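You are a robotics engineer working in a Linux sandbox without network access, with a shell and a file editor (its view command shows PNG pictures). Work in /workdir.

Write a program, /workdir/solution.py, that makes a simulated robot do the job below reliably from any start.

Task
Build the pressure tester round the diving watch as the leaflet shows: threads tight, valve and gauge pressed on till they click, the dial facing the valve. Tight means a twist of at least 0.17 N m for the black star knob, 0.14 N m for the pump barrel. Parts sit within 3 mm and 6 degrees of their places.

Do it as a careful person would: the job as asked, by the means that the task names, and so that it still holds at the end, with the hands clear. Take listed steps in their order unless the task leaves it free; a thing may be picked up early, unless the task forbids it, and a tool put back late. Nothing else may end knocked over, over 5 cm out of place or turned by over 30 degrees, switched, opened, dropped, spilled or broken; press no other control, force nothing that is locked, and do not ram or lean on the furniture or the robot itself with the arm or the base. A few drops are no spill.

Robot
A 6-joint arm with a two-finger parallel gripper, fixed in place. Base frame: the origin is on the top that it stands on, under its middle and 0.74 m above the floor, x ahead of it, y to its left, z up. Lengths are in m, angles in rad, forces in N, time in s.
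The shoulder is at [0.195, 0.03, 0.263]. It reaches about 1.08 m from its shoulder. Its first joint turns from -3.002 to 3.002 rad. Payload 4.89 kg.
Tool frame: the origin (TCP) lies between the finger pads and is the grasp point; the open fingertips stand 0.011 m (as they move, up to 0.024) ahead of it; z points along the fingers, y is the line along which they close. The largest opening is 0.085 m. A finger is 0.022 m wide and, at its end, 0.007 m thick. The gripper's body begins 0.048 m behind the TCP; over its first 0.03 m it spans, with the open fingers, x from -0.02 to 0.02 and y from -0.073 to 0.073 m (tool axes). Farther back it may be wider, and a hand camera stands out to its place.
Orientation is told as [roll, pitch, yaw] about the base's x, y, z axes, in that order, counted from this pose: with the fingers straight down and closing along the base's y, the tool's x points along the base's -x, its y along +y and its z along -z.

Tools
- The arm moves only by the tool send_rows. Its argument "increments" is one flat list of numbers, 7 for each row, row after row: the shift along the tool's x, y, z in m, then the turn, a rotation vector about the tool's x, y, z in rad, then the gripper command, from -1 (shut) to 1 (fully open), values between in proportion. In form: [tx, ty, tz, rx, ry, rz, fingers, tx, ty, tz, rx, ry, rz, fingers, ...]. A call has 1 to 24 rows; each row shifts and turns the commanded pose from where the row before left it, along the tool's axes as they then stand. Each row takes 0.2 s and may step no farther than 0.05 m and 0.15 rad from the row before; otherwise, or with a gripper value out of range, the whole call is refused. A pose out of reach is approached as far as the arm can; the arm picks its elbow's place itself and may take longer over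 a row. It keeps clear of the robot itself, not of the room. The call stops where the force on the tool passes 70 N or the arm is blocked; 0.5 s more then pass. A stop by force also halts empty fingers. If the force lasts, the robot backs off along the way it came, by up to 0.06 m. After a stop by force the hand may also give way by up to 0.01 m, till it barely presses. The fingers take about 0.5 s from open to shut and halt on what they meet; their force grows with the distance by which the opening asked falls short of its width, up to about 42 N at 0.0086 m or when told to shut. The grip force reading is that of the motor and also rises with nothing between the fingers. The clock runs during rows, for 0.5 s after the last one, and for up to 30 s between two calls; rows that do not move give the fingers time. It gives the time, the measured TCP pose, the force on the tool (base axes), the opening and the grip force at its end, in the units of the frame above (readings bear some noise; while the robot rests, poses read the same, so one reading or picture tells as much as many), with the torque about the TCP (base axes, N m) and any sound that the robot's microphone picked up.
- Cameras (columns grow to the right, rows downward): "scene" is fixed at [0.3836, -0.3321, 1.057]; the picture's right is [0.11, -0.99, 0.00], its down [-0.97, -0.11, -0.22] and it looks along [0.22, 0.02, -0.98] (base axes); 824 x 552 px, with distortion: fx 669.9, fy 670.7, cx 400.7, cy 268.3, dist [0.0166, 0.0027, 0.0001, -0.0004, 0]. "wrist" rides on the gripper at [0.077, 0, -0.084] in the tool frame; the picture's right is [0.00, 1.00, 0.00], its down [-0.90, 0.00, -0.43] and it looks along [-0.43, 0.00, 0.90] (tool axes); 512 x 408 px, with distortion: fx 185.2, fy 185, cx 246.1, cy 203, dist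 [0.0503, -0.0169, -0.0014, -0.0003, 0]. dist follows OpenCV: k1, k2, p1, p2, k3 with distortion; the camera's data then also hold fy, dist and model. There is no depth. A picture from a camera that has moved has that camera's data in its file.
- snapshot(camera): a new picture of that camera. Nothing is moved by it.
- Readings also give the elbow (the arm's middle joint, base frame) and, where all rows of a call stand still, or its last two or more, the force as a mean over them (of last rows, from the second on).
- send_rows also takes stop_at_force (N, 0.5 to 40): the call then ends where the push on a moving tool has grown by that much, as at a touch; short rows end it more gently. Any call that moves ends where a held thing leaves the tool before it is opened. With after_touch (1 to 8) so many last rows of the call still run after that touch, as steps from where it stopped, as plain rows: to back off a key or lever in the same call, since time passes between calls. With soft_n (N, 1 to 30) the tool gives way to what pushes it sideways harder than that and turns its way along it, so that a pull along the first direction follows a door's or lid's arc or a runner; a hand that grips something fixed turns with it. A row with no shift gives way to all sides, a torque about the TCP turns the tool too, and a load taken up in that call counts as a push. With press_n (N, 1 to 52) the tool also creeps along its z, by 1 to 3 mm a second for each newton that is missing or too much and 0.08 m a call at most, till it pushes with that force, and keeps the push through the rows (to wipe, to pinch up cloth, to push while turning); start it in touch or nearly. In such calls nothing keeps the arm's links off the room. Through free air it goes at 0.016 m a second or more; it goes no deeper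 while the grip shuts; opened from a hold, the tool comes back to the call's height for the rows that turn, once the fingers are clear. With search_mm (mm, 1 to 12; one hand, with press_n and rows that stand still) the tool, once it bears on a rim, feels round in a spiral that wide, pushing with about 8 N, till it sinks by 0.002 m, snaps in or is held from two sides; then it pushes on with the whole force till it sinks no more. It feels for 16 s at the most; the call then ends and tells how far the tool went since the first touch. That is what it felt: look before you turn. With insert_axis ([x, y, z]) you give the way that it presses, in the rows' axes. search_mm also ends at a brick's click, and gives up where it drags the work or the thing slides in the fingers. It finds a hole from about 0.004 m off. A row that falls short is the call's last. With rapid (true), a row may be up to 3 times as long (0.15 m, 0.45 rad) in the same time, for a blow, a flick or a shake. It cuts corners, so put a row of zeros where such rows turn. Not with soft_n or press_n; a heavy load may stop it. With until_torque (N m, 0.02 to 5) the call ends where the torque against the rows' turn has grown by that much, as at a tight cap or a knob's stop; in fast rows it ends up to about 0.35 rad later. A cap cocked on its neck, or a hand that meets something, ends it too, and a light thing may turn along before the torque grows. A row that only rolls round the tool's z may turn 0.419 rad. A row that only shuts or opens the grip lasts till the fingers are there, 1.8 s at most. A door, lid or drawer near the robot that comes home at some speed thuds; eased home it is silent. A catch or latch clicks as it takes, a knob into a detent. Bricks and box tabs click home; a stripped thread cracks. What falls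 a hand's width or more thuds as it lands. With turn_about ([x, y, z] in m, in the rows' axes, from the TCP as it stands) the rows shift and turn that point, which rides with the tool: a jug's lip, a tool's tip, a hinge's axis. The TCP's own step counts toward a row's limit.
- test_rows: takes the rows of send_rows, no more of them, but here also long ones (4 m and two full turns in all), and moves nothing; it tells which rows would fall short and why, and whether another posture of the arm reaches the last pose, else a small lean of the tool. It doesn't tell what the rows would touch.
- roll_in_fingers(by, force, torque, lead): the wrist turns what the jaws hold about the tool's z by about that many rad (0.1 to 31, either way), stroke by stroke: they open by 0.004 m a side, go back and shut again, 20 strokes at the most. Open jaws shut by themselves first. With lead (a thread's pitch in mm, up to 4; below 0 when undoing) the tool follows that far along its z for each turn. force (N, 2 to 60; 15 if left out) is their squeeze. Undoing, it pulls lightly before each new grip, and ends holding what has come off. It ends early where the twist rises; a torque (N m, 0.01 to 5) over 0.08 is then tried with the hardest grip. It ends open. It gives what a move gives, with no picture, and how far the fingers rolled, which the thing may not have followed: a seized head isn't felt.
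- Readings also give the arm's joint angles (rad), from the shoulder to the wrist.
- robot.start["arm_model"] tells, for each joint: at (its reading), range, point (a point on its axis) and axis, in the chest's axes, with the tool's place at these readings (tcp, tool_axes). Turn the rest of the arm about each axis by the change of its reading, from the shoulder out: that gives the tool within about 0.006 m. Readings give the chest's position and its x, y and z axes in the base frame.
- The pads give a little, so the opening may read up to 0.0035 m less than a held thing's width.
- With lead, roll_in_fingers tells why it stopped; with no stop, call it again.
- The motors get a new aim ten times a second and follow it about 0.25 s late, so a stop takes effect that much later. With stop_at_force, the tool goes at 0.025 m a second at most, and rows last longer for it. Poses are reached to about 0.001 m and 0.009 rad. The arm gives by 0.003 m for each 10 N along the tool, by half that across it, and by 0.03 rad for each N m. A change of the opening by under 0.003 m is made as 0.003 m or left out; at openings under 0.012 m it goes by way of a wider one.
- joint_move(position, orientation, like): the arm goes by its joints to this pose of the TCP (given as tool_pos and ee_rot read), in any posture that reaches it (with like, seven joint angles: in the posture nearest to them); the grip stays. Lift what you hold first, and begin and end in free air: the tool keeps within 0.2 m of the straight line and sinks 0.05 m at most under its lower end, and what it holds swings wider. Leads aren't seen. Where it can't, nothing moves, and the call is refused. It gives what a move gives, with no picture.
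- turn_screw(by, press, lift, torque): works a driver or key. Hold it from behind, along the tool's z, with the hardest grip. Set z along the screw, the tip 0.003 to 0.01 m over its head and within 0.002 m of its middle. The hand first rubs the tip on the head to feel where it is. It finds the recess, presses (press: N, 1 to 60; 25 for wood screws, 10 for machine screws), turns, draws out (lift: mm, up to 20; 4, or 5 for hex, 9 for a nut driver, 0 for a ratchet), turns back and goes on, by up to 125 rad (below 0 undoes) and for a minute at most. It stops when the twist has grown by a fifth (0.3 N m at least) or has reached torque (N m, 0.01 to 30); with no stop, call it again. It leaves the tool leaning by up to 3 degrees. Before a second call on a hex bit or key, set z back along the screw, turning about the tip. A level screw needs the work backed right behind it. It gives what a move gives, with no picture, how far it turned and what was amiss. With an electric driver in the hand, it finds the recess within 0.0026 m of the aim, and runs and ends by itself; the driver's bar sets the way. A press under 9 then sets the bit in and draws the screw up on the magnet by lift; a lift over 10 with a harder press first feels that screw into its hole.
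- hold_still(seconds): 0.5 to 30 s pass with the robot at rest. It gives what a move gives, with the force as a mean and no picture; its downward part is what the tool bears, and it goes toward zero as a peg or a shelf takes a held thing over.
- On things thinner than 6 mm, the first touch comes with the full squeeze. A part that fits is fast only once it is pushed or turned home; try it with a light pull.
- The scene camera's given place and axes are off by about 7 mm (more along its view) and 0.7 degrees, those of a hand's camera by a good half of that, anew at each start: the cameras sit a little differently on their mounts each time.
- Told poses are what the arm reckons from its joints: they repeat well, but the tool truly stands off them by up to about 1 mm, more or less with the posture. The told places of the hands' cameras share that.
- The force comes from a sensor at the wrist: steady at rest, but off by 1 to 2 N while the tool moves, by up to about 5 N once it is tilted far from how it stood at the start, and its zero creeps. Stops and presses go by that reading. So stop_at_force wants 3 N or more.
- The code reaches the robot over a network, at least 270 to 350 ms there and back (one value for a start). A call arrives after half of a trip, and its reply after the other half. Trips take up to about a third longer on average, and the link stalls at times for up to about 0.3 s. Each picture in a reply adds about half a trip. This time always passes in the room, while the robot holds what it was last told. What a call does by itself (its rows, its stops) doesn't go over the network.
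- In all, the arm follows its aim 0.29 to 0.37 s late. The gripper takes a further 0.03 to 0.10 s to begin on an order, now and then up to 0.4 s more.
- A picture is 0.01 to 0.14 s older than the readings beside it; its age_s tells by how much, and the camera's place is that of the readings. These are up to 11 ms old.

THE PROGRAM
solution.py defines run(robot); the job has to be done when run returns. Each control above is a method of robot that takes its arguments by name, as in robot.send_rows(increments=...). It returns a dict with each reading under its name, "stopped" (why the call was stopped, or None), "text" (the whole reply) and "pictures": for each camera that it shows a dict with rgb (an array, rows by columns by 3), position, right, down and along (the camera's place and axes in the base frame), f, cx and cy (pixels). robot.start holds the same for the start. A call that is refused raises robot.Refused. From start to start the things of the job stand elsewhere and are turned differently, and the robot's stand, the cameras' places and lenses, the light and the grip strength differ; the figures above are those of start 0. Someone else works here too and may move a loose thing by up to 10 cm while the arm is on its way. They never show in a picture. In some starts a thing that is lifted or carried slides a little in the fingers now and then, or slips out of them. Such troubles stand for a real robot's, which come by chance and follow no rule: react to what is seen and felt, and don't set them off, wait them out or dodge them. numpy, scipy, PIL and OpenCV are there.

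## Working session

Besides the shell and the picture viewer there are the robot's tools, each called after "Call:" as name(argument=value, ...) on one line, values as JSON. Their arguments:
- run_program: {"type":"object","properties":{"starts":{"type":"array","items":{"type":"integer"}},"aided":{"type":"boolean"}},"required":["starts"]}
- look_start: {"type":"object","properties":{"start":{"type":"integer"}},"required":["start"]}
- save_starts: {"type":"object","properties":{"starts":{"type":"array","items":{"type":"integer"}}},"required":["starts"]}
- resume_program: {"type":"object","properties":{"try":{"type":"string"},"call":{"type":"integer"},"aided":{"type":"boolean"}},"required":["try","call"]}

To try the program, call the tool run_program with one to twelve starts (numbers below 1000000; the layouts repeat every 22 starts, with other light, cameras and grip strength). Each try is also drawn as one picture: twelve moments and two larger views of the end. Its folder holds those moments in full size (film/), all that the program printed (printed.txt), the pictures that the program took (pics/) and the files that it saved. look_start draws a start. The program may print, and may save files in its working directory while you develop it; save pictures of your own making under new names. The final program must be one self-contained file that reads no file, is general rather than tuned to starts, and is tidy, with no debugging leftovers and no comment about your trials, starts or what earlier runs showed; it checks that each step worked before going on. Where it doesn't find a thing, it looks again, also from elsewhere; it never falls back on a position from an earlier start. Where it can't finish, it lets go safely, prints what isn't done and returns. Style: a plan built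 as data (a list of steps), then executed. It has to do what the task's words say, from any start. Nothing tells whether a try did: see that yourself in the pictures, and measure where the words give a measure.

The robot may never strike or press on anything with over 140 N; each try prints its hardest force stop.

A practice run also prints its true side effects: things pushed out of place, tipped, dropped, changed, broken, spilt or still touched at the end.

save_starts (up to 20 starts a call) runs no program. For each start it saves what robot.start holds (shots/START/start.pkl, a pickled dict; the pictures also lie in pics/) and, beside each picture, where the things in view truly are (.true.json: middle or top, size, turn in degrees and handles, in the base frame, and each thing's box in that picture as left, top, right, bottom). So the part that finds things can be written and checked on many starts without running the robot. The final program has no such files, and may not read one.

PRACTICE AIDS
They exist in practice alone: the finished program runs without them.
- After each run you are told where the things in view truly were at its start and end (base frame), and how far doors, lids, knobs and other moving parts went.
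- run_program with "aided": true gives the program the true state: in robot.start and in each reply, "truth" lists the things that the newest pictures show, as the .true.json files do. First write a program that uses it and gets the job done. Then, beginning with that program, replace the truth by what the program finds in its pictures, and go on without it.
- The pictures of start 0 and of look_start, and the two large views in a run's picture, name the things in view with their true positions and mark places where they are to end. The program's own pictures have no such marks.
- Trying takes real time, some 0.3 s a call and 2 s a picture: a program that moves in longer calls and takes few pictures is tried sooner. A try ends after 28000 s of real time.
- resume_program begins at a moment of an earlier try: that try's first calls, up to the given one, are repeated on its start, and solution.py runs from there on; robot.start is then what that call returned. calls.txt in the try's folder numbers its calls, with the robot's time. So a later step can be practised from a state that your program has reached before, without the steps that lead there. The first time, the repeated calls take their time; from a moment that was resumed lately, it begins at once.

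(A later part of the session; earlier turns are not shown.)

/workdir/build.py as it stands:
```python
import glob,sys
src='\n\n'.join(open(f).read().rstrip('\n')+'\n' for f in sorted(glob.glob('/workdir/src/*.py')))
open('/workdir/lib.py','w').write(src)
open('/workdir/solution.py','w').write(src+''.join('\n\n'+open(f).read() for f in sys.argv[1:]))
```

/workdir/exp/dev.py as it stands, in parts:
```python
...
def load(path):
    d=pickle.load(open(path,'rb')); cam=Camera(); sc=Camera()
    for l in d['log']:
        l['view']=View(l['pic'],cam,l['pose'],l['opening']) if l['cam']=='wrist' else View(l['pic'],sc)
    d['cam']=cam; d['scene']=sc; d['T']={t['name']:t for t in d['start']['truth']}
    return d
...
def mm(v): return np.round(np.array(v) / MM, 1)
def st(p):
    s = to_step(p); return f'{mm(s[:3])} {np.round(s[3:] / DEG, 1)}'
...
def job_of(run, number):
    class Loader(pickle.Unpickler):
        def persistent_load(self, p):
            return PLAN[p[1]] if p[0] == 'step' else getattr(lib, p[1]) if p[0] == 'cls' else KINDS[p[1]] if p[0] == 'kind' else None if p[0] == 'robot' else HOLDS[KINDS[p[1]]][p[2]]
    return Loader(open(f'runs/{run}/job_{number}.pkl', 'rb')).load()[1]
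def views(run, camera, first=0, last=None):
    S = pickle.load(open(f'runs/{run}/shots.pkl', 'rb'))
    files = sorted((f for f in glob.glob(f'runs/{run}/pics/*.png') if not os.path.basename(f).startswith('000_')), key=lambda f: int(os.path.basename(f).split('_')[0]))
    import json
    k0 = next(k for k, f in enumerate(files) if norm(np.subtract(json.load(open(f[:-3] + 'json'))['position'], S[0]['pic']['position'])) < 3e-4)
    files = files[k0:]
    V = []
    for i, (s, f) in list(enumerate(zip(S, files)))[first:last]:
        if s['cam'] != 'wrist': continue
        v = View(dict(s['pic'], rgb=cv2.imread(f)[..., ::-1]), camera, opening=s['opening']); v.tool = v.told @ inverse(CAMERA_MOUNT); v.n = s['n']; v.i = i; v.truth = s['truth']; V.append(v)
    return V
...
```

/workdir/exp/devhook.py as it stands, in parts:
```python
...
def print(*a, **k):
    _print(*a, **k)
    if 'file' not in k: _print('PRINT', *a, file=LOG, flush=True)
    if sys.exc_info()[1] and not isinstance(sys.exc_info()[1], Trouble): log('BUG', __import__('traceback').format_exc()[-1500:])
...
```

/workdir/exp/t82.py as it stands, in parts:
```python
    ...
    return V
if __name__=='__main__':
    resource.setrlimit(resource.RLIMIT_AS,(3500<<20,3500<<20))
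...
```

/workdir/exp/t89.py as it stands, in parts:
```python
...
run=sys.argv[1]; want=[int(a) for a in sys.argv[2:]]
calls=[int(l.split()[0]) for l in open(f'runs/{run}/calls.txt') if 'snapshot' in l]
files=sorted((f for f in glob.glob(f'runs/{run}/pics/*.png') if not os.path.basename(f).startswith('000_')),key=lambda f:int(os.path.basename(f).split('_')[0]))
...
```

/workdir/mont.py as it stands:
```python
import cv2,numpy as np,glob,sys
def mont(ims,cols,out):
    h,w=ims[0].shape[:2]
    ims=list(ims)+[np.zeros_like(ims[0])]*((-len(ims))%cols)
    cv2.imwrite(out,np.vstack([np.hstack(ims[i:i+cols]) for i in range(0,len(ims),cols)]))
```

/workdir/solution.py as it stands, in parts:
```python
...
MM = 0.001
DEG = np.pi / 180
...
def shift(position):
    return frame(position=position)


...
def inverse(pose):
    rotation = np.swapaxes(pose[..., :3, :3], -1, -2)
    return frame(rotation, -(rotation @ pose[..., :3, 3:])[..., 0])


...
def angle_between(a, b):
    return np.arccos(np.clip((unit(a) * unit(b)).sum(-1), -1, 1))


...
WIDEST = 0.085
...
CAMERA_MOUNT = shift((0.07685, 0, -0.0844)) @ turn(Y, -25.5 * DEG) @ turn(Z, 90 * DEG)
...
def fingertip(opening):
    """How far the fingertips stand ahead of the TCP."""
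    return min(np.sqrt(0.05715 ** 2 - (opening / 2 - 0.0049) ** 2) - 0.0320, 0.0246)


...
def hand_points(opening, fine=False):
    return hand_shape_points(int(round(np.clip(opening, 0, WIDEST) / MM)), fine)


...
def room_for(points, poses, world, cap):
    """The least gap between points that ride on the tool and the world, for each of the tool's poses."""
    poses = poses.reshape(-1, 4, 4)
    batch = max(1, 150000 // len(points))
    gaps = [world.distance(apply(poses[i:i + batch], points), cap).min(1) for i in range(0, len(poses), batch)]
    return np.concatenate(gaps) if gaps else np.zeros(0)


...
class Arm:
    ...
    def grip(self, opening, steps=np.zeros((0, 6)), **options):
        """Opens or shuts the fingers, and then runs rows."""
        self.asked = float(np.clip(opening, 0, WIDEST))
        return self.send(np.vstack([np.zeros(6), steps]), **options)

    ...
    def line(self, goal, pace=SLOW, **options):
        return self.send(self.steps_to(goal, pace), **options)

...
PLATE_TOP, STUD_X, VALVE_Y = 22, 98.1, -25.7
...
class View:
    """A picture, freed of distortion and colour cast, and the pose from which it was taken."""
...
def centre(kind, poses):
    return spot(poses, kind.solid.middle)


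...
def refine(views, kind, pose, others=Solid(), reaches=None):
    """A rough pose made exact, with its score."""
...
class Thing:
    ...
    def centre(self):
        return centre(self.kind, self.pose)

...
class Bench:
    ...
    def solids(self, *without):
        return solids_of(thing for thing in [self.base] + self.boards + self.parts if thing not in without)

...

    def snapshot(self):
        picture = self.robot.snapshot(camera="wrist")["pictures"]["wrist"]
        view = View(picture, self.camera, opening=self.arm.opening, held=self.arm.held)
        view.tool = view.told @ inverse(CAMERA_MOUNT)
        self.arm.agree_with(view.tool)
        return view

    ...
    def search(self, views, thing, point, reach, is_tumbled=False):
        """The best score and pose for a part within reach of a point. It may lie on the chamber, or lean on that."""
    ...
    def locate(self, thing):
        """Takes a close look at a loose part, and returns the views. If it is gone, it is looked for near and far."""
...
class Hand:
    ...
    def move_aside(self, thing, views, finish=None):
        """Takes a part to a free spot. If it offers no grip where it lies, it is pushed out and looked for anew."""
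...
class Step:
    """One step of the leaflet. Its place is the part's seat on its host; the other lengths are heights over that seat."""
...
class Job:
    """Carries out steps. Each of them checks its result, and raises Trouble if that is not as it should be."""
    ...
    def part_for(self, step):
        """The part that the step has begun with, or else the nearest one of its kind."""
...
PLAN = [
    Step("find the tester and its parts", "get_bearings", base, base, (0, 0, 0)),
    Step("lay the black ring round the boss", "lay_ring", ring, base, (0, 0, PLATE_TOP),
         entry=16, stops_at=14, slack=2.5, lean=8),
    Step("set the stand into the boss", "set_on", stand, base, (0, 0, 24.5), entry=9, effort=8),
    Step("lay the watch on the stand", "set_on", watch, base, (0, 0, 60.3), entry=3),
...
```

Call:
resume_program(try="034_start306", call=104, aided=true)

```text
start 306: the program ran to its end; ended at 232 s after 0 calls; force stops 0; side effects: none; picture: runs/037_start306/film.png
truly, at the start (base frame, m): tester base middle [0.237, -0.43, 0.067], turned -90.0 degrees; black seal ring middle [0.215, -0.132, 0.019], turned -86.0 degrees; watch stand middle [0.386, -0.23, 0.028], turned 133.0 degrees; diving watch middle [0.434, -0.115, 0.015], turned 25.0 degrees; clear cylinder middle [0.022, -0.298, 0.04], turned -156.0 degrees; orange lip seal middle [0.222, -0.233, 0.014], turned -86.0 degrees; chamber lid middle [0.378, -0.361, 0.025], turned 105.0 degrees; pump plunger middle [0.362, -0.603, 0.053], turned -159.0 degrees; black star knob middle [0.451, -0.514, 0.008], turned -24.0 degrees; black star knob middle [0.106, -0.377, 0.008], turned -179.0 degrees; black star knob middle [0.437, -0.456, 0.008], turned 150.0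 degrees; pressure gauge middle [0.09, -0.583, 0.01], turned -139.0 degrees; red bleed valve middle [0.482, -0.692, 0.007], turned -92.0 degrees; pump barrel middle [0.367, -0.658, 0.021], turned -179.0 degrees; pressure tester leaflet middle [0.581, -0.43, 0.133], turned -90.0 degrees; seal board middle [0.314, -0.18, 0.01], turned -86.0 degrees
truly, at the end (base frame, m): tester base middle [0.237, -0.43, 0.067], turned -90.0 degrees; black seal ring middle [0.099, -0.478, 0.003], turned -57.0 degrees; watch stand middle [0.386, -0.23, 0.028], turned 133.0 degrees; diving watch middle [0.434, -0.115, 0.015], turned 25.0 degrees; clear cylinder middle [0.022, -0.298, 0.04], turned -156.0 degrees; orange lip seal middle [0.222, -0.233, 0.014], turned -86.0 degrees; chamber lid middle [0.378, -0.361, 0.025], turned 105.0 degrees; pump plunger middle [0.362, -0.603, 0.053], turned -159.0 degrees; black star knob middle [0.451, -0.514, 0.008], turned -24.0 degrees; black star knob middle [0.106, -0.377, 0.008], turned -179.0 degrees; black star knob middle [0.437, -0.456, 0.008], turned 150.0 degrees; pressure gauge middle [0.09, -0.583, 0.01], turned -139.0 degrees; red bleed valve middle [0.482, -0.692, 0.007], turned -92.0 degrees; pump barrel middle [0.367, -0.658, 0.021], turned -179.0 degrees; knob board middle [0.37, -0.43, 0.004], turned -90.0 degrees; pump board middle [0.305, -0.654, 0.022], turned -90.0 degrees
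{'stopped': None, 'clock': 231.7, 'tool_pos': [0.1061, -0.4508, 0.0564], 'ee_rot': [0.007, 0.005, -0.271], 'wrist_force': [-0.1, 0.3, 0.4], 'torque': [-0.05, -0.05, 0.0], 'opening': 0.0229, 'gripper_force': 0.1, "joints allow a turn about the tool's z of": [4.538, -1.571]}
```

Call:
resume_program(try="034_start306", call=106, aided=true)

```text
start 306: the program ran to its end; ended at 234 s after 0 calls; force stops 0; side effects: none; picture: runs/038_start306/film.png
truly, at the start (base frame, m): tester base middle [0.237, -0.43, 0.067], turned -90.0 degrees; black seal ring middle [0.215, -0.132, 0.019], turned -86.0 degrees; watch stand middle [0.386, -0.23, 0.028], turned 133.0 degrees; diving watch middle [0.434, -0.115, 0.015], turned 25.0 degrees; clear cylinder middle [0.022, -0.298, 0.04], turned -156.0 degrees; orange lip seal middle [0.222, -0.233, 0.014], turned -86.0 degrees; chamber lid middle [0.378, -0.361, 0.025], turned 105.0 degrees; pump plunger middle [0.362, -0.603, 0.053], turned -159.0 degrees; black star knob middle [0.451, -0.514, 0.008], turned -24.0 degrees; black star knob middle [0.106, -0.377, 0.008], turned -179.0 degrees; black star knob middle [0.437, -0.456, 0.008], turned 150.0 degrees; pressure gauge middle [0.09, -0.583, 0.01], turned -139.0 degrees; red bleed valve middle [0.482, -0.692, 0.007], turned -92.0 degrees; pump barrel middle [0.367, -0.658, 0.021], turned -179.0 degrees; pressure tester leaflet middle [0.581, -0.43, 0.133], turned -90.0 degrees; seal board middle [0.314, -0.18, 0.01], turned -86.0 degrees
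truly, at the end (base frame, m): tester base middle [0.237, -0.43, 0.067], turned -90.0 degrees; black seal ring middle [0.099, -0.478, 0.003], turned -57.0 degrees; watch stand middle [0.386, -0.23, 0.028], turned 133.0 degrees; diving watch middle [0.434, -0.115, 0.015], turned 25.0 degrees; clear cylinder middle [0.022, -0.298, 0.04], turned -156.0 degrees; orange lip seal middle [0.222, -0.233, 0.014], turned -86.0 degrees; chamber lid middle [0.378, -0.361, 0.025], turned 105.0 degrees; pump plunger middle [0.362, -0.603, 0.053], turned -159.0 degrees; black star knob middle [0.451, -0.514, 0.008], turned -24.0 degrees; black star knob middle [0.106, -0.377, 0.008], turned -179.0 degrees; black star knob middle [0.437, -0.456, 0.008], turned 150.0 degrees; pressure gauge middle [0.09, -0.583, 0.01], turned -139.0 degrees; red bleed valve middle [0.482, -0.692, 0.007], turned -92.0 degrees; pump barrel middle [0.367, -0.658, 0.021], turned -179.0 degrees; knob board middle [0.37, -0.43, 0.004], turned -90.0 degrees; pump board middle [0.305, -0.654, 0.022], turned -90.0 degrees
{'stopped': None, 'clock': 234.2, 'tool_pos': [0.1064, -0.4516, 0.0759], 'ee_rot': [0.009, 0.005, -0.271], 'wrist_force': [0.3, 0.1, 0.6], 'mean force': [0.17, -0.05, 0.6], 'torque': [-0.04, 0.02, 0.0], 'opening': 0.0229, 'gripper_force': 0.0, "joints allow a turn about the tool's z of": [4.538, -1.571]}
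```

```bash
cd /workdir && python3 build.py && md5sum solution.py final_v8.py && cat > exp/t90.py <<'EOF'
from dev import *
import json
def plain_views(run, camera, want, opening=WIDEST):
    calls=[int(l.split()[0]) for l in open(f'runs/{run}/calls.txt') if 'snapshot' in l]
    files=sorted((f for f in glob.glob(f'runs/{run}/pics/*.png') if not os.path.basename(f).startswith('000_')),key=lambda f:int(os.path.basename(f).split('_')[0]))
    out=[]
    for c in want:
        f=files[calls.index(c)]; d=json.load(open(f[:-3]+'json')); d['rgb']=cv2.imread(f)[...,::-1]
        v=View(d,camera,opening=opening); v.tool=v.told@inverse(CAMERA_MOUNT); out.append(v)
    return out
if __name__=='__main__':
  for run,ref,p,sets in (('034_start306','035_start306',(0.099,-0.478,0.003),[((84,87,91),95),((109,111,113),116),((127,129,131),134),((148,150,153),156),((177,179,182),185),((196,198,202),206)]),
                       ('034_start307','035_start307',(0.354,-0.34,0.003),[((97,99,101),104),((118,120,122),125),((139,141,143),147),((161,163,166),169)])):
    job=job_of(ref,1); bench=job.bench; th=next(t for t in bench.parts if t.kind is ring)
    print(run,'ahead',bench.camera.ahead,st(bench.camera.error),'offset',mm(job.arm.offset))
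    for loc,pre in sets:
        V=plain_views(run,bench.camera,loc); W=plain_views(run,bench.camera,[pre],0.0234)
        th.pose=None
        q,pose=bench.search(V,th,np.array(p),0.05)
        q2,pose2=refine(V+W,ring,pose,bench.solids(th),(2,2))
        print(loc,round(q,2),mm(centre(ring,pose)),round(angle_between(pose[:3,2],Z)/DEG,1),'| pre',round(q2,2),mm(centre(ring,pose2)),round(angle_between(pose2[:3,2],Z)/DEG,1))
EOF
python3 exp/t90.py; grep -h "located ring" runs/0{29,33}_*/log.txt | awk '{print}' | cut -c1-90
```

```text
ae0b6a0c7776bbf61f1789f01e87e14a  solution.py
ae0b6a0c7776bbf61f1789f01e87e14a  final_v8.py
034_start306 ahead 0.00011076650420911496 [-5.5 -0.3  0.7] [-0.1 -0.7  0.4] offset [0.4 0.6 0.2]
(84, 87, 91) 0.77 [  94.6 -473.2    2.9] 0.6 | pre 0.79 [  94.6 -473.1    2.9] 0.5
(109, 111, 113) 0.76 [  99.7 -477.6    3. ] 0.4 | pre 0.77 [  99.6 -477.6    3. ] 0.4
(127, 129, 131) 0.84 [ 103.9 -478.6    3.4] 0.4 | pre 0.81 [ 103.9 -478.7    3.4] 0.4
(148, 150, 153) 0.8 [  99.3 -474.8    3.4] 0.6 | pre 0.81 [  99.4 -474.7    3.3] 0.3
(177, 179, 182) 0.78 [  96.4 -474.2    3.1] 0.4 | pre 0.79 [  96.5 -474.2    3.1] 0.3
(196, 198, 202) 0.76 [  94.3 -468.2    3. ] 0.5 | pre 0.77 [  94.4 -468.1    3.1] 0.6
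034_start307 ahead 0 [ 4.2 -3.   0.7] [-0.1 -0.1 -0.3] offset [1.1 0.7 0.2]
(97, 99, 101) 0.81 [ 353.1 -339.1    3.5] 0.2 | pre 0.8 [ 352.9 -339.1    3.5] 0.2
(118, 120, 122) 0.78 [ 349.6 -335.3    3.6] 0.4 | pre 0.78 [ 349.6 -335.4    3.7] 0.3
(139, 141, 143) 0.8 [ 346.4 -336.7    3.6] 0.3 | pre 0.8 [ 346.4 -336.7    3.6] 0.3
(161, 163, 166) 0.78 [ 345.5 -332.7    3.6] 0.1 | pre 0.79 [ 345.5 -332.6    3.6] 0.3
located ring 0.75 [335.9 -30.1  19.6] err [-0.1 -0.1  0.6] tilt 0.9 true 0
located ring 0.72 [ 209.3 -300.2   19. ] err [-0.7  0.8  0. ] tilt 0.6 true 0
located ring 0.73 [305.3 -81.7  19. ] err [0.3 0.3 0. ] tilt 0.6 true 0
located ring 0.72 [ 208.8 -201.6   18.3] err [-1.2 -0.6 -0.7] tilt 0.5 true 0
located ring 0.67 [ 206.7 -184.2   19.3] err [-0.3  0.8  0.3] tilt 1.3 true 0
located ring 0.68 [ 222.2 -209.9   19.4] err [0.2 0.1 0.4] tilt 0.7 true 0
located ring 0.66 [ 216.9 -205.5   18.1] err [ 0.9 -0.5 -0.9] tilt 0.5 true 0
located ring 0.75 [360.3 -64.9  19.6] err [-0.7 -0.9  0.6] tilt 0.5 true 0
located ring 0.75 [226.7 -25.4  18.3] err [ 0.7  0.6 -0.7] tilt 1.2 true 0
located ring 0.81 [341.2 212.8   2.8] err [ 0.2 -0.2 -0.2] tilt 0.3 true 0
located ring 0.74 [ 209.5 -301.6   18.6] err [-0.5 -0.6 -0.4] tilt 0.7 true 0
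located ring 0.73 [ 302.5 -105.8   18.8] err [-0.5  0.2 -0.2] tilt 1.0 true 0
located ring 0.76 [ 209.8 -300.3   18.4] err [-0.2  0.7 -0.6] tilt 0.3 true 0
located ring 0.77 [ 95.4 315.5  19.3] err [0.4 0.5 0.3] tilt 0.7 true 0
located ring 0.79 [ 227.1 -151.4   18.5] err [ 1.1  0.6 -0.5] tilt 0.8 true 0
located ring 0.83 [ 380.4 -233.4   11.2] err [1.4 0.6 0.2] tilt 0.5 true 0
located ring 0.82 [ 346.2 -234.2   10.9] err [ 1.2 -0.2 -0.1] tilt 0.5 true 0
located ring 0.71 [ 127.  -293.3   18.1] err [ 1.   0.7 -0.9] tilt 0.8 true 0
located ring 0.71 [294.9 -13.   19.1] err [0.9 1.  0.1] tilt 0.5 true 0
located ring 0.76 [500.6 209.2  18.7] err [-0.4 -0.8 -0.3] tilt 0.5 true 0
located ring 0.76 [ 232.5 -158.2   18.7] err [ 0.5 -0.2 -0.3] tilt 0.9 true 0
located ring 0.72 [  88.9 -248.6   18.8] err [-0.1 -0.6 -0.2] tilt 0.6 true 0
located ring 0.79 [335.2 -20.6  18.5] err [-0.8  0.4 -0.5] tilt 0.8 true 0
```

```bash
cd /workdir && cat > exp/probe.py <<'EOF'
def run(robot):
    s = robot.start
    print({k: v for k, v in s.items() if k in ('stopped', 'clock', 'tool_pos', 'wrist_force', 'mean force', 'opening', 'gripper_force', 'stops so far')})
EOF
cp exp/probe.py solution.py
```

```text
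(no output)
```

Call:
resume_program(try="034_start306", call=101, aided=true)

```text
start 306: the program ran to its end; ended at 227 s after 0 calls; force stops 0; side effects: none; picture: runs/039_start306/film.png
truly, at the start (base frame, m): tester base middle [0.237, -0.43, 0.067], turned -90.0 degrees; black seal ring middle [0.215, -0.132, 0.019], turned -86.0 degrees; watch stand middle [0.386, -0.23, 0.028], turned 133.0 degrees; diving watch middle [0.434, -0.115, 0.015], turned 25.0 degrees; clear cylinder middle [0.022, -0.298, 0.04], turned -156.0 degrees; orange lip seal middle [0.222, -0.233, 0.014], turned -86.0 degrees; chamber lid middle [0.378, -0.361, 0.025], turned 105.0 degrees; pump plunger middle [0.362, -0.603, 0.053], turned -159.0 degrees; black star knob middle [0.451, -0.514, 0.008], turned -24.0 degrees; black star knob middle [0.106, -0.377, 0.008], turned -179.0 degrees; black star knob middle [0.437, -0.456, 0.008], turned 150.0 degrees; pressure gauge middle [0.09, -0.583, 0.01], turned -139.0 degrees; red bleed valve middle [0.482, -0.692, 0.007], turned -92.0 degrees; pump barrel middle [0.367, -0.658, 0.021], turned -179.0 degrees; pressure tester leaflet middle [0.581, -0.43, 0.133], turned -90.0 degrees; seal board middle [0.314, -0.18, 0.01], turned -86.0 degrees
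truly, at the end (base frame, m): tester base middle [0.237, -0.43, 0.067], turned -90.0 degrees; black seal ring middle [0.094, -0.474, 0.003], turned -70.0 degrees; watch stand middle [0.386, -0.23, 0.028], turned 133.0 degrees; diving watch middle [0.434, -0.115, 0.015], turned 25.0 degrees; clear cylinder middle [0.022, -0.298, 0.04], turned -156.0 degrees; orange lip seal middle [0.222, -0.233, 0.014], turned -86.0 degrees; chamber lid middle [0.378, -0.361, 0.025], turned 105.0 degrees; pump plunger middle [0.362, -0.603, 0.053], turned -159.0 degrees; black star knob middle [0.451, -0.514, 0.008], turned -24.0 degrees; black star knob middle [0.106, -0.377, 0.008], turned -179.0 degrees; black star knob middle [0.437, -0.456, 0.008], turned 150.0 degrees; pressure gauge middle [0.09, -0.583, 0.01], turned -139.0 degrees; red bleed valve middle [0.482, -0.692, 0.007], turned -92.0 degrees; pump barrel middle [0.367, -0.658, 0.021], turned -179.0 degrees; knob board middle [0.37, -0.43, 0.004], turned -90.0 degrees; pump board middle [0.305, -0.654, 0.022], turned -90.0 degrees
{'stopped': None, 'clock': 227.0, 'tool_pos': [0.106, -0.4511, 0.0261], 'wrist_force': [0.0, 0.0, 0.3], 'opening': 0.0229, 'gripper_force': 0.1}
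```

Call:
resume_program(try="034_start306", call=120, aided=true)

```text
start 306: the program ran to its end; ended at 260 s after 0 calls; force stops 0; side effects: pt seal is still touched; picture: runs/040_start306/film.png
truly, at the start (base frame, m): tester base middle [0.237, -0.43, 0.067], turned -90.0 degrees; black seal ring middle [0.215, -0.132, 0.019], turned -86.0 degrees; watch stand middle [0.386, -0.23, 0.028], turned 133.0 degrees; diving watch middle [0.434, -0.115, 0.015], turned 25.0 degrees; clear cylinder middle [0.022, -0.298, 0.04], turned -156.0 degrees; orange lip seal middle [0.222, -0.233, 0.014], turned -86.0 degrees; chamber lid middle [0.378, -0.361, 0.025], turned 105.0 degrees; pump plunger middle [0.362, -0.603, 0.053], turned -159.0 degrees; black star knob middle [0.451, -0.514, 0.008], turned -24.0 degrees; black star knob middle [0.106, -0.377, 0.008], turned -179.0 degrees; black star knob middle [0.437, -0.456, 0.008], turned 150.0 degrees; pressure gauge middle [0.09, -0.583, 0.01], turned -139.0 degrees; red bleed valve middle [0.482, -0.692, 0.007], turned -92.0 degrees; pump barrel middle [0.367, -0.658, 0.021], turned -179.0 degrees; pressure tester leaflet middle [0.581, -0.43, 0.133], turned -90.0 degrees; seal board middle [0.314, -0.18, 0.01], turned -86.0 degrees
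truly, at the end (base frame, m): tester base middle [0.237, -0.43, 0.067], turned -90.0 degrees; black seal ring middle [0.103, -0.48, 0.003], turned -64.0 degrees; watch stand middle [0.386, -0.23, 0.028], turned 133.0 degrees; diving watch middle [0.434, -0.115, 0.015], turned 25.0 degrees; clear cylinder middle [0.022, -0.298, 0.04], turned -156.0 degrees; orange lip seal middle [0.222, -0.233, 0.014], turned -86.0 degrees; chamber lid middle [0.378, -0.361, 0.025], turned 105.0 degrees; pump plunger middle [0.362, -0.603, 0.053], turned -159.0 degrees; black star knob middle [0.451, -0.514, 0.008], turned -24.0 degrees; black star knob middle [0.106, -0.377, 0.008], turned -179.0 degrees; black star knob middle [0.437, -0.456, 0.008], turned 150.0 degrees; pressure gauge middle [0.09, -0.583, 0.01], turned -139.0 degrees; red bleed valve middle [0.482, -0.692, 0.007], turned -92.0 degrees; pump barrel middle [0.367, -0.658, 0.021], turned -179.0 degrees; pump board middle [0.305, -0.654, 0.022], turned -90.0 degrees; knob board middle [0.37, -0.43, 0.004], turned -90.0 degrees
{'stopped': None, 'clock': 260.0, 'tool_pos': [0.0914, -0.5038, 0.0282], 'wrist_force': [0.2, 1.4, 5.7], 'mean force': [0.19, 1.11, 4.63], 'opening': 0.0, 'gripper_force': 27.0}
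```

Call:
resume_program(try="034_start307", call=111, aided=true)

```text
start 307: the program ran to its end; ended at 251 s after 0 calls; force stops 1, the hardest at 70 N; side effects: pt seal is still touched; picture: runs/041_start307/film.png
truly, at the start (base frame, m): tester base middle [0.237, -0.48, 0.067], turned -90.0 degrees; black seal ring middle [0.185, -0.143, 0.019], turned -90.0 degrees; watch stand middle [0.312, -0.175, 0.028], turned -105.0 degrees; diving watch middle [0.114, -0.362, 0.007], turned 49.0 degrees; clear cylinder middle [0.204, -0.24, 0.048], turned -4.0 degrees; orange lip seal middle [0.414, -0.157, 0.014], turned 22.0 degrees; chamber lid middle [0.374, -0.791, 0.026], turned 129.0 degrees; pump plunger middle [0.446, -0.469, 0.045], turned -113.0 degrees; black star knob middle [0.43, -0.639, 0.008], turned -35.0 degrees; black star knob middle [0.325, -0.481, 0.008], turned -163.0 degrees; black star knob middle [0.424, -0.372, 0.008], turned 29.0 degrees; pressure gauge middle [0.099, -0.48, 0.01], turned 154.0 degrees; red bleed valve middle [0.312, -0.687, 0.015], turned -166.0 degrees; pump barrel middle [0.392, -0.466, 0.019], turned -130.0 degrees; seal board middle [0.28, -0.199, 0.01], turned -90.0 degrees; knob board middle [0.37, -0.48, 0.004], turned -90.0 degrees
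truly, at the end (base frame, m): tester base middle [0.237, -0.48, 0.067], turned -90.0 degrees; black seal ring middle [0.348, -0.336, 0.002], turned -132.0 degrees; watch stand middle [0.312, -0.175, 0.028], turned -105.0 degrees; diving watch middle [0.114, -0.362, 0.007], turned 49.0 degrees; orange lip seal middle [0.414, -0.157, 0.014], turned 22.0 degrees; chamber lid middle [0.374, -0.791, 0.026], turned 129.0 degrees; pump plunger middle [0.446, -0.469, 0.045], turned -113.0 degrees; black star knob middle [0.43, -0.639, 0.008], turned -35.0 degrees; black star knob middle [0.325, -0.481, 0.008], turned -163.0 degrees; black star knob middle [0.424, -0.372, 0.008], turned 29.0 degrees; pressure gauge middle [0.099, -0.48, 0.01], turned 154.0 degrees; red bleed valve middle [0.312, -0.687, 0.015], turned -166.0 degrees; pump barrel middle [0.392, -0.466, 0.019], turned -130.0 degrees; knob board middle [0.37, -0.48, 0.004], turned -90.0 degrees; seal board middle [0.28, -0.199, 0.01], turned -90.0 degrees; pressure tester leaflet middle [0.581, -0.48, 0.133], turned -90.0 degrees
{'stopped': 'stopped in row 1: the force on the tool passed its limit at 70 N (the readings are from after the stop); the commanded pose is now the measured one', 'clock': 251.0, 'tool_pos': [0.3361, -0.3611, 0.029], 'wrist_force': [-1.0, 1.6, 5.4], 'mean force': [-0.27, 1.07, 4.83], 'opening': 0.0, 'gripper_force': 32.2, 'stops so far': '1, the hardest at 70 N'}
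```

```bash
cd /workdir && python3 build.py && md5sum solution.py
```

```text
ae0b6a0c7776bbf61f1789f01e87e14a  solution.py
```

```bash
cd /workdir && cat > exp/p82.py <<'EOF'
from exp.sub import sub
sub('50', '''    A soft part gives way to them as far as they are asked to shut, and with little force.
''', '''    A soft part gives way to them as far as they are asked to shut, and with little force.
    Fingertips that are to end near the ground go on till they feel it, or they might ride up over a thin part.
''')
sub('50', '''    is_soft: bool = False

''', '''    is_soft: bool = False
    near_ground: float = 1.5

''')
sub('50', '''7.4, most_slant=46)],
    stand''', '''7.4, most_slant=46, near_ground=3.5)],
    stand''')
sub('60', '''        advance = fingertip(move.grip.width) - fingertip(move.opening)
        is_low = room_for(hand_points(move.grip.width, True), shift(-Z * 0.0015) @ grasp, world, 0.003)[0] < 0
        if arm.line(grasp @ shift(Z * is_low * (advance + 0.003)), MM, stop_at_force=3):
''', '''        advance, near = fingertip(move.grip.width) - fingertip(move.opening), move.grip.hold.near_ground * MM
        is_low = room_for(hand_points(move.grip.width, True), shift(-Z * near) @ grasp, world, 0.003)[0] < 0
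        if arm.line(grasp @ shift(Z * is_low * (advance + 2 * near)), MM, stop_at_force=3):
''')
EOF
python3 -m exp.p82 && cat > exp/e11.py <<'EOF'
def _repick(self, step):
    thing = self.part_for(PLAN[1])
    self.hand.move_aside(thing, self.bench.locate(thing))
Job.repick = _repick
choose = lambda plan: plan[:1] + [Step(f"repick {i}", "repick", ring, base, (0, 0, PLATE_TOP)) for i in range(10)] + plan[1:2]
EOF
python3 build.py exp/devhook.py exp/e11.py; diff <(cat src_v8/*.py) <(cat src/*.py)
```

```text
1194a1195
>     Fingertips that are to end near the ground go on till they feel it, or they might ride up over a thin part.
1204a1206
>     near_ground: float = 1.5
1247c1249
<     ring: [Hold((0, 26.3, 1.6), (0, 26.3, 3.4), 7.4, most_slant=46)],
---
>     ring: [Hold((0, 26.3, 1.6), (0, 26.3, 3.4), 7.4, most_slant=46, near_ground=3.5)],
1924,1926c1926,1928
<         advance = fingertip(move.grip.width) - fingertip(move.opening)
<         is_low = room_for(hand_points(move.grip.width, True), shift(-Z * 0.0015) @ grasp, world, 0.003)[0] < 0
<         if arm.line(grasp @ shift(Z * is_low * (advance + 0.003)), MM, stop_at_force=3):
---
>         advance, near = fingertip(move.grip.width) - fingertip(move.opening), move.grip.hold.near_ground * MM
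>         is_low = room_for(hand_points(move.grip.width, True), shift(-Z * near) @ grasp, world, 0.003)[0] < 0
>         if arm.line(grasp @ shift(Z * is_low * (advance + 2 * near)), MM, stop_at_force=3):
```

Call:
run_program(starts=[306,307,159,303], aided=true)

```text
start 306: the program ran to its end; ended at 818 s after 418 calls; force stops 0; side effects: none; picture: runs/042_start306/film.png
truly, at the start (base frame, m): tester base middle [0.237, -0.43, 0.067], turned -90.0 degrees; black seal ring middle [0.215, -0.132, 0.019], turned -86.0 degrees; watch stand middle [0.386, -0.23, 0.028], turned 133.0 degrees; diving watch middle [0.434, -0.115, 0.015], turned 25.0 degrees; clear cylinder middle [0.022, -0.298, 0.04], turned -156.0 degrees; orange lip seal middle [0.222, -0.233, 0.014], turned -86.0 degrees; chamber lid middle [0.378, -0.361, 0.025], turned 105.0 degrees; pump plunger middle [0.362, -0.603, 0.053], turned -159.0 degrees; black star knob middle [0.451, -0.514, 0.008], turned -24.0 degrees; black star knob middle [0.106, -0.377, 0.008], turned -179.0 degrees; black star knob middle [0.437, -0.456, 0.008], turned 150.0 degrees; pressure gauge middle [0.09, -0.583, 0.01], turned -139.0 degrees; red bleed valve middle [0.482, -0.692, 0.007], turned -92.0 degrees; pump barrel middle [0.367, -0.658, 0.021], turned -179.0 degrees; pressure tester leaflet middle [0.581, -0.43, 0.133], turned -90.0 degrees; seal board middle [0.314, -0.18, 0.01], turned -86.0 degrees
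truly, at the end (base frame, m): tester base middle [0.237, -0.43, 0.067], turned -90.0 degrees; black seal ring middle [0.239, -0.4, 0.025], turned -142.0 degrees; watch stand middle [0.386, -0.23, 0.028], turned 133.0 degrees; diving watch middle [0.434, -0.115, 0.015], turned 25.0 degrees; clear cylinder middle [0.022, -0.298, 0.04], turned -156.0 degrees; orange lip seal middle [0.222, -0.233, 0.014], turned -86.0 degrees; chamber lid middle [0.378, -0.361, 0.025], turned 105.0 degrees; pump plunger middle [0.362, -0.603, 0.053], turned -159.0 degrees; black star knob middle [0.451, -0.514, 0.008], turned -24.0 degrees; black star knob middle [0.106, -0.377, 0.008], turned -179.0 degrees; pressure gauge middle [0.09, -0.583, 0.01], turned -139.0 degrees; red bleed valve middle [0.482, -0.692, 0.007], turned -92.0 degrees; pump barrel middle [0.367, -0.658, 0.021], turned -179.0 degrees; knob board middle [0.37, -0.43, 0.004], turned -90.0 degrees; pump board middle [0.305, -0.654, 0.022], turned -90.0 degrees; pressure tester leaflet middle [0.581, -0.43, 0.133], turned -90.0 degrees

start 307: the program ran to its end; ended at 836 s after 418 calls; force stops 0; side effects: none; picture: runs/042_start307/film.png
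truly, at the start (base frame, m): tester base middle [0.237, -0.48, 0.067], turned -90.0 degrees; black seal ring middle [0.185, -0.143, 0.019], turned -90.0 degrees; watch stand middle [0.312, -0.175, 0.028], turned -105.0 degrees; diving watch middle [0.114, -0.362, 0.007], turned 49.0 degrees; clear cylinder middle [0.204, -0.24, 0.048], turned -4.0 degrees; orange lip seal middle [0.414, -0.157, 0.014], turned 22.0 degrees; chamber lid middle [0.374, -0.791, 0.026], turned 129.0 degrees; pump plunger middle [0.446, -0.469, 0.045], turned -113.0 degrees; black star knob middle [0.43, -0.639, 0.008], turned -35.0 degrees; black star knob middle [0.325, -0.481, 0.008], turned -163.0 degrees; black star knob middle [0.424, -0.372, 0.008], turned 29.0 degrees; pressure gauge middle [0.099, -0.48, 0.01], turned 154.0 degrees; red bleed valve middle [0.312, -0.687, 0.015], turned -166.0 degrees; pump barrel middle [0.392, -0.466, 0.019], turned -130.0 degrees; seal board middle [0.28, -0.199, 0.01], turned -90.0 degrees; knob board middle [0.37, -0.48, 0.004], turned -90.0 degrees
truly, at the end (base frame, m): tester base middle [0.237, -0.48, 0.067], turned -90.0 degrees; black seal ring middle [0.239, -0.45, 0.025], turned -88.0 degrees; watch stand middle [0.312, -0.175, 0.028], turned -105.0 degrees; diving watch middle [0.114, -0.362, 0.007], turned 49.0 degrees; clear cylinder middle [0.204, -0.24, 0.048], turned -4.0 degrees; orange lip seal middle [0.414, -0.157, 0.014], turned 22.0 degrees; chamber lid middle [0.374, -0.791, 0.026], turned 129.0 degrees; pump plunger middle [0.446, -0.469, 0.045], turned -113.0 degrees; black star knob middle [0.43, -0.639, 0.008], turned -35.0 degrees; black star knob middle [0.325, -0.481, 0.008], turned -163.0 degrees; black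 star knob middle [0.424, -0.372, 0.008], turned 29.0 degrees; pressure gauge middle [0.099, -0.48, 0.01], turned 154.0 degrees; red bleed valve middle [0.311, -0.687, 0.015], turned -166.0 degrees; pump barrel middle [0.392, -0.466, 0.019], turned -130.0 degrees; knob board middle [0.37, -0.48, 0.004], turned -90.0 degrees; pressure tester leaflet middle [0.581, -0.48, 0.133], turned -90.0 degrees

start 159: the program ran to its end; ended at 895 s after 461 calls; force stops 0; side effects: none; picture: runs/042_start159/film.png
truly, at the start (base frame, m): tester base middle [0.237, -0.48, 0.067], turned -90.0 degrees; black seal ring middle [0.226, -0.152, 0.019], turned -92.0 degrees; watch stand middle [0.437, -0.285, 0.028], turned -14.0 degrees; diving watch middle [0.354, -0.32, 0.011], turned 24.0 degrees; clear cylinder middle [0.438, -0.167, 0.048], turned 46.0 degrees; orange lip seal middle [0.086, -0.314, 0.006], turned 38.0 degrees; chamber lid middle [0.316, -0.743, 0.029], turned -5.0 degrees; pump plunger middle [0.406, -0.676, 0.053], turned -11.0 degrees; black star knob middle [0.045, -0.538, 0.008], turned 83.0 degrees; black star knob middle [0.132, -0.577, 0.008], turned 57.0 degrees; black star knob middle [0.438, -0.586, 0.008], turned 71.0 degrees; pressure gauge middle [0.103, -0.473, 0.01], turned 105.0 degrees; red bleed valve middle [0.331, -0.819, 0.013], turned -53.0 degrees; pump barrel middle [0.343, -0.633, 0.019], turned 36.0 degrees; seal board middle [0.319, -0.21, 0.01], turned -92.0 degrees; pressure tester leaflet middle [0.58, -0.462, 0.133], turned -89.0 degrees
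truly, at the end (base frame, m): tester base middle [0.237, -0.48, 0.067], turned -90.0 degrees; black seal ring middle [0.239, -0.45, 0.025], turned -70.0 degrees; watch stand middle [0.437, -0.285, 0.028], turned -14.0 degrees; diving watch middle [0.354, -0.321, 0.011], turned 24.0 degrees; clear cylinder middle [0.438, -0.167, 0.048], turned 46.0 degrees; orange lip seal middle [0.086, -0.314, 0.006], turned 38.0 degrees; chamber lid middle [0.316, -0.742, 0.029], turned -5.0 degrees; pump plunger middle [0.406, -0.676, 0.053], turned -11.0 degrees; black star knob middle [0.045, -0.538, 0.008], turned 83.0 degrees; black star knob middle [0.132, -0.577, 0.008], turned 57.0 degrees; black star knob middle [0.438, -0.586, 0.008], turned 71.0 degrees; pressure gauge middle [0.103, -0.473, 0.01], turned 105.0 degrees; red bleed valve middle [0.305, -0.844, 0.007], turned 63.0 degrees; pump barrel middle [0.343, -0.633, 0.019], turned 36.0 degrees; knob board middle [0.376, -0.472, 0.004], turned -89.0 degrees; pressure tester leaflet middle [0.58, -0.462, 0.133], turned -89.0 degrees
repick 2: the part slipped out of the fingers

start 303: the program ran to its end; ended at 826 s after 409 calls; force stops 0; side effects: none; picture: runs/042_start303/film.png
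truly, at the start (base frame, m): tester base middle [0.507, -0.172, 0.067], turned -45.0 degrees; black seal ring middle [0.226, -0.026, 0.019], turned -55.0 degrees; watch stand middle [0.449, -0.307, 0.02], turned -84.0 degrees; diving watch middle [0.404, 0.067, 0.015], turned 169.0 degrees; clear cylinder middle [0.432, -0.019, 0.048], turned -75.0 degrees; orange lip seal middle [0.322, -0.272, 0.006], turned 81.0 degrees; chamber lid middle [0.632, -0.434, 0.022], turned 158.0 degrees; pump plunger middle [0.657, -0.047, 0.045], turned 12.0 degrees; black star knob middle [0.548, 0.039, 0.008], turned -137.0 degrees; black star knob middle [0.62, -0.011, 0.008], turned -131.0 degrees; black star knob middle [0.872, -0.187, 0.008], turned -174.0 degrees; pressure gauge middle [0.754, -0.397, 0.015], turned -170.0 degrees; red bleed valve middle [0.722, -0.089, 0.007], turned -164.0 degrees; pump barrel middle [0.639, -0.127, 0.019], turned -62.0 degrees; seal board middle [0.335, -0.016, 0.01], turned -55.0 degrees; pressure tester leaflet middle [0.751, 0.075, 0.133], turned -44.0 degrees
truly, at the end (base frame, m): tester base middle [0.507, -0.172, 0.067], turned -45.0 degrees; black seal ring middle [0.487, -0.149, 0.025], turned 52.0 degrees; watch stand middle [0.449, -0.307, 0.02], turned -84.0 degrees; diving watch middle [0.404, 0.067, 0.015], turned 169.0 degrees; clear cylinder middle [0.432, -0.019, 0.048], turned -75.0 degrees; orange lip seal middle [0.322, -0.272, 0.006], turned 81.0 degrees; chamber lid middle [0.632, -0.434, 0.022], turned 158.0 degrees; pump plunger middle [0.657, -0.047, 0.045], turned 12.0 degrees; black star knob middle [0.548, 0.039, 0.008], turned -137.0 degrees; black star knob middle [0.62, -0.011, 0.008], turned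 -131.0 degrees; black star knob middle [0.872, -0.187, 0.008], turned -174.0 degrees; pressure gauge middle [0.754, -0.398, 0.015], turned -170.0 degrees; pump barrel middle [0.639, -0.127, 0.019], turned -62.0 degrees; knob board middle [0.601, -0.078, 0.004], turned -45.0 degrees; pump board middle [0.713, -0.282, 0.022], turned -45.0 degrees; pressure tester leaflet middle [0.751, 0.075, 0.133], turned -44.0 degrees
```

```bash
cd /workdir && for s in 306 307 159 303; do echo "#### $s"; grep -A1 "^reached" runs/042_start$s/log.txt | grep -v '^--' | paste - - | sed -E 's/T \[[^]]*\]//; s/[0-9]+ send 1 +t[0-9]+//' | cut -c1-140; done; echo; grep -B14 -A3 "PRINT" runs/042_start159/log.txt | cut -c1-170; grep -n "SHIFTED" runs/042_start159/log.txt | grep -v ring; grep -c BUG runs/042_*/log.txt
```

```text
#### 306
reached [-0.1  0.4  0.5] [ 0.  -0.2 -0.3]	 [ 225.8 -158.9   40.9] F [ 0.1 -1.5  2.2]  o 4.9 33.7  
reached [-0.1 -0.1  2.8] [ 0.  -0.  -0.1]	 [  96.2 -499.2   24.5] F [-0.5 -0.1  1.5]  o 6.8 36.7  
reached [-0.1 -0.2  2.5] [-0.3 -0.1  0.3]	 [ 294.7 -610.6   31.9] F [-0.6  0.1  0.5]  o 6.8 36.9  
reached [-0.2  0.1  2.6] [-0.1  0.3 -0.1]	 [ 296.3 -677.8   31.7] F [-0.5  0.1  1.5]  o 6.5 36.0  
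reached [-0.5  0.   2.6] [ 0.  -0.3 -0.3]	 [  83.2 -716.    23.8] F [ 0.  -0.1  0.8]  o 6.8 36.6  
reached [ 0.1 -0.1  2.5] [ 0.2 -0.3  0. ]	 [  33.6 -726.1   24.4] F [-0.2 -0.1  0.9]  o 6.8 36.7  
reached [-0.6  0.3  2.2] [ 0.1 -0.2  0.1]	 [  72.7 -471.3   24.2] F [0.  0.7 2. ]  o 6.8 37.1  
reached [0.3 0.1 2.6] [ 0.2  0.1 -0.4]	 [  95.7 -499.6   23.7] F [ 0.6 -0.6  1.7]  o 6.5 35.8  
reached [ 0.1 -0.4  2.7] [-0.   0.   0.1]	 [ 222.7 -592.1   32.6] F [0.1 0.1 0.7]  o 6.8 36.7  
reached [-0.5 -0.   2.6] [-0.1  0.1  0.1]	 [ 229.6 -726.5   31.7] F [-0.7  0.7  1.5]  o 6.5 36.2  
reached [-0.   0.5  2.7] [-0.1 -0.1 -0.2]	 [ 265.3 -738.9   32.1] F [-0.2  0.1  1.6]  o 6.8 36.8  
#### 307
reached [-0.6 -0.2  0.1] [-0.   0.3  0.3]	 [ 196.6 -117.    40.3] F [-1.  -0.4  4.3]  o 4.3 38.8  
reached [-0.8  0.1  2.2] [-0.2 -0.2 -0.2]	 [ 339.5 -362.    24.4] F [ 0.2  0.1 -0.3]  o 6.8 42.6  
reached [-0.7  0.2  2.4] [ 0.   0.1 -0. ]	 [ 400.2 -242.8   32.3] F [0.2 0.1 0.1]  o 6.8 42.1  
reached [-0.5 -0.3  2.4] [0.1 0.1 0.1]	 [ 371.9 -359.1   24.8] F [ 0.   0.1 -0.2]  o 6.8 42.1  
reached [0.4 0.1 2.2] [-0.   0.4  0.2]	 [ 122.2 -607.4   24.6] F [ 0.1 -0.1  0.2]  o 6.8 42.1  
reached [0.4 0.2 2.2] [-0.2 -0.2 -0.1]	 [  75.8 -585.6   24.3] F [-0.4 -0.2  0.4]  o 6.5 41.8  
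reached [-0.3  0.3  2.2] [ 0.2 -0.2 -0. ]	 [ 201.4 -688.2   32.4] F [-0.1  0.   0.1]  o 6.8 42.2  
reached [ 0.1 -0.2  2.3] [ 0.1 -0.1 -0.3]	 [ 222.5 -746.    32.3] F [0.2 0.3 0.2]  o 6.8 42.4  
reached [0.  0.2 2.2] [-0.3 -0.1  0.2]	 [  89.7 -612.1   24.7] F [1.  0.2 1.5]  o 6.5 42.2  
reached [-0.3 -0.3  2.2] [-0.2 -0.2  0. ]	 [ 323.1 -348.2   25.2] F [-0.7  1.4  3. ]  o 6.5 41.5  
reached [0.1 0.1 2.5] [-0.   0.  -0.1]	  SHIFTED black seal ring 7 tilt 0 -> 0 z 0.011
#### 159
reached [-0.2 -0.8  0.2] [ 0.2 -0.3  0. ]	 [ 240.  -128.    41.9] F [ 0.1 -0.9  1.9]  o 4.0 37.1  
reached [-0.   0.3  1.7] [ 0.   0.1 -0.1]	 [ 403.1 -228.    32.6] F [-0.3 -0.2  0.6]  o 6.3 40.5  
reached [-0.2 -0.   1.1] [-0.2 -0.1 -0.1]	 [290.2 -41.3  26.5] F [0.2 0.1 3.2]  o 5.0 37.7  
reached [0.6 0.5 0.9] [0.1 0.2 0.3]	 [302.3 -39.6  26.9] F [ 1.3 -0.9  1. ]  o 5.0 37.6  
reached [-0.5  0.5  1.3] [-0.1  0.1 -0. ]	 [  89.5 -661.6   24.8] F [0.1 0.2 0.7]  o 6.3 40.3  
reached [ 0.2 -0.   1.7] [ 0.2  0.  -0. ]	 [  70.2 -647.4   24.4] F [0.4 1.  1.2]  o 6.9 40.2  
reached [0.  0.1 1.6] [ 0.1 -0.   0.2]	 [  81.1 -704.5   24.6] F [ 0.5 -0.2  0.9]  o 6.9 40.6  
reached [-0.5 -0.   1.7] [ 0.1  0.3 -0.1]	 [ 100.3 -653.4   24.7] F [0.4 0.3 0.6]  o 6.3 40.1  
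reached [-0.1 -0.2  2. ] [0.3 0.  0.1]	  SHIFTED red bleed valve 6 tilt 54 -> 65 z 0.011
reached [-0.2 -0.5  1.9] [-0.1  0.  -0.1]	 [ 385.1 -411.7   32.6] F [ 0.  -0.7  1.3]  o 6.3 39.9  
reached [-0.5 -0.6  2.1] [ 0.2  0.1 -0.2]	 [ 386.3 -461.3   32.6] F [ 0.2 -0.5  1.7]  o 6.9 40.3  
reached [ 0.2 -0.4  2.2] [ 0.   0.3 -0. ]	  SHIFTED black seal ring 6 tilt 0 -> 0 z 0.011
#### 303
reached [-0.6 -0.9 -0.3] [-0.4 -0.1  0.2]	 [223.1   2.8  40.4] F [ 1.3 -0.4  2.3]  o 4.0 46.8  
reached [-0.2  0.7  1.7] [-0.1 -0.2  0.1]	 [353.6 236.8  24.7] F [-0.3  0.6  2.4]  o 6.5 50.3  
reached [-0.   0.1  1. ] [-0.2  0.1 -0.1]	 [318.5 230.8  27.5] F [-1.6  1.2  3.9]  o 4.0 46.8  
reached [-0.1 -0.7  1.8] [-0.1  0.1 -0. ]	 [312.7 206.5  24.4] F [-0.3  1.   0.4]  o 6.7 50.8  
reached [-0.  -0.6  1.6] [-0.  -0.2 -0.2]	 [468.4  80.4  24.3] F [-0.1  0.6  1.3]  o 6.5 50.2  
reached [ 0.4 -0.3  1.9] [0.  0.4 0.2]	 [ 491.6 -363.    24.2] F [-0.2  1.2  1.2]  o 6.5 50.0  
reached [0.  0.2 1.8] [-0.  -0.2 -0.2]	 [ 470.8 -413.6   24.1] F [0.2 1.  1.4]  o 6.5 50.4  
reached [-0.4 -0.2  2. ] [ 0.2 -0.  -0. ]	 [ 617.2 -262.4   31.6] F [-0.7  1.2  0.9]  o 6.5 50.2  
reached [ 0.2 -0.1  2. ] [-0.   0.   0.1]	 [ 684.3 -269.8   32.3] F [-0.6  0.9  0.9]  o 6.7 50.7  
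reached [ 0.3 -0.   2. ] [0.4 0.1 0.1]	 [ 730.7 -222.1   32. ] F [-0.6  1.2  0.9]  o 6.7 49.7  
reached [-0.5  0.6  2. ] [-0.  -0.1 -0.3]	 [ 490.3 -369.2   24. ] F [-0.7  1.6  0.9]  o 6.5 50.0  

134 send 4  t284 [302.6 -45.4  75.2] F [ 0.3 -0.8  1.3] T [0.11, -0.05, -0.02] o 22.8 0.1  
135 snap 43
> reach_for
136 send 4  t287 [295.6 -42.8  47.1] F [-0.2 -0.2  1.1] T [0.03, -0.09, 0.02] o 22.8 0.2  
137 send 2  t288 [295.7 -42.6  46. ] F [0.2 0.  1. ] T [0.02, -0.04, 0.03] o 22.8 0.1  
138 send 2  t289 [294.5 -43.3  47.1] F [ 0.2 -0.5  0.8] T [0.08, -0.04, 0.0] o 22.8 0.1  
139 send 2  t291 [295.8 -42.8  46.1] F [-0.2 -0.4  0.6] T [0.06, -0.07, 0.0] o 22.8 0.1  
140 send 3 {'stop_at_force': 5} t292 [291.1 -41.3  29.6] F [ 0.1 -0.8  0.9] T [0.11, -0.06, -0.02] o 22.8 0.1  
141 send 10 {'stop_at_force': 3} t294 [290.2 -41.4  26. ] F [ 0.5 -0.2  0.7] T [0.03, 0.01, 0.01] o 22.8 0.0 stopped in row 6: the force on the tool chang 
142 send 1  t295 [290.2 -41.4  26.1] F [ 0.4 -0.6  0.9] T [0.09, -0.02, 0.0] o 22.8 0.1  
reached [-0.2 -0.   1.1] [-0.2 -0.1 -0.1]
143 send 1  t297 [290.2 -41.3  26.5] F [0.2 0.1 3.2] T [0.04, 0.06, 0.0] o 5.0 37.7  
144 send 4 {'stop_at_force': 8} t298 [290.2 -41.6  38.9] F [ 0.6 -0.7  0.4] T [0.1, 0.03, -0.01] o 4.3 36.6  
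145 send 4  t300 [290.2 -41.   76.3] F [ 0.8 -0.4  0.5] T [0.07, 0.05, 0.0] o 0.0 32.6 stopped in row 4: the held thing left the too 
PRINT repick 2: the part slipped out of the fingers
146 send 2  t302 [290.3 -41.1  96.4] F [ 0.2 -0.7  0.6] T [0.09, -0.03, -0.03] o 0.0 32.8  
> locate
> look_round
425:  SHIFTED red bleed valve 6 tilt 54 -> 65 z 0.011
427:  SHIFTED red bleed valve 29 tilt 65 -> 90 z 0.007
runs/042_start159/log.txt:0
runs/042_start303/log.txt:0
runs/042_start306/log.txt:0
runs/042_start307/log.txt:0
```

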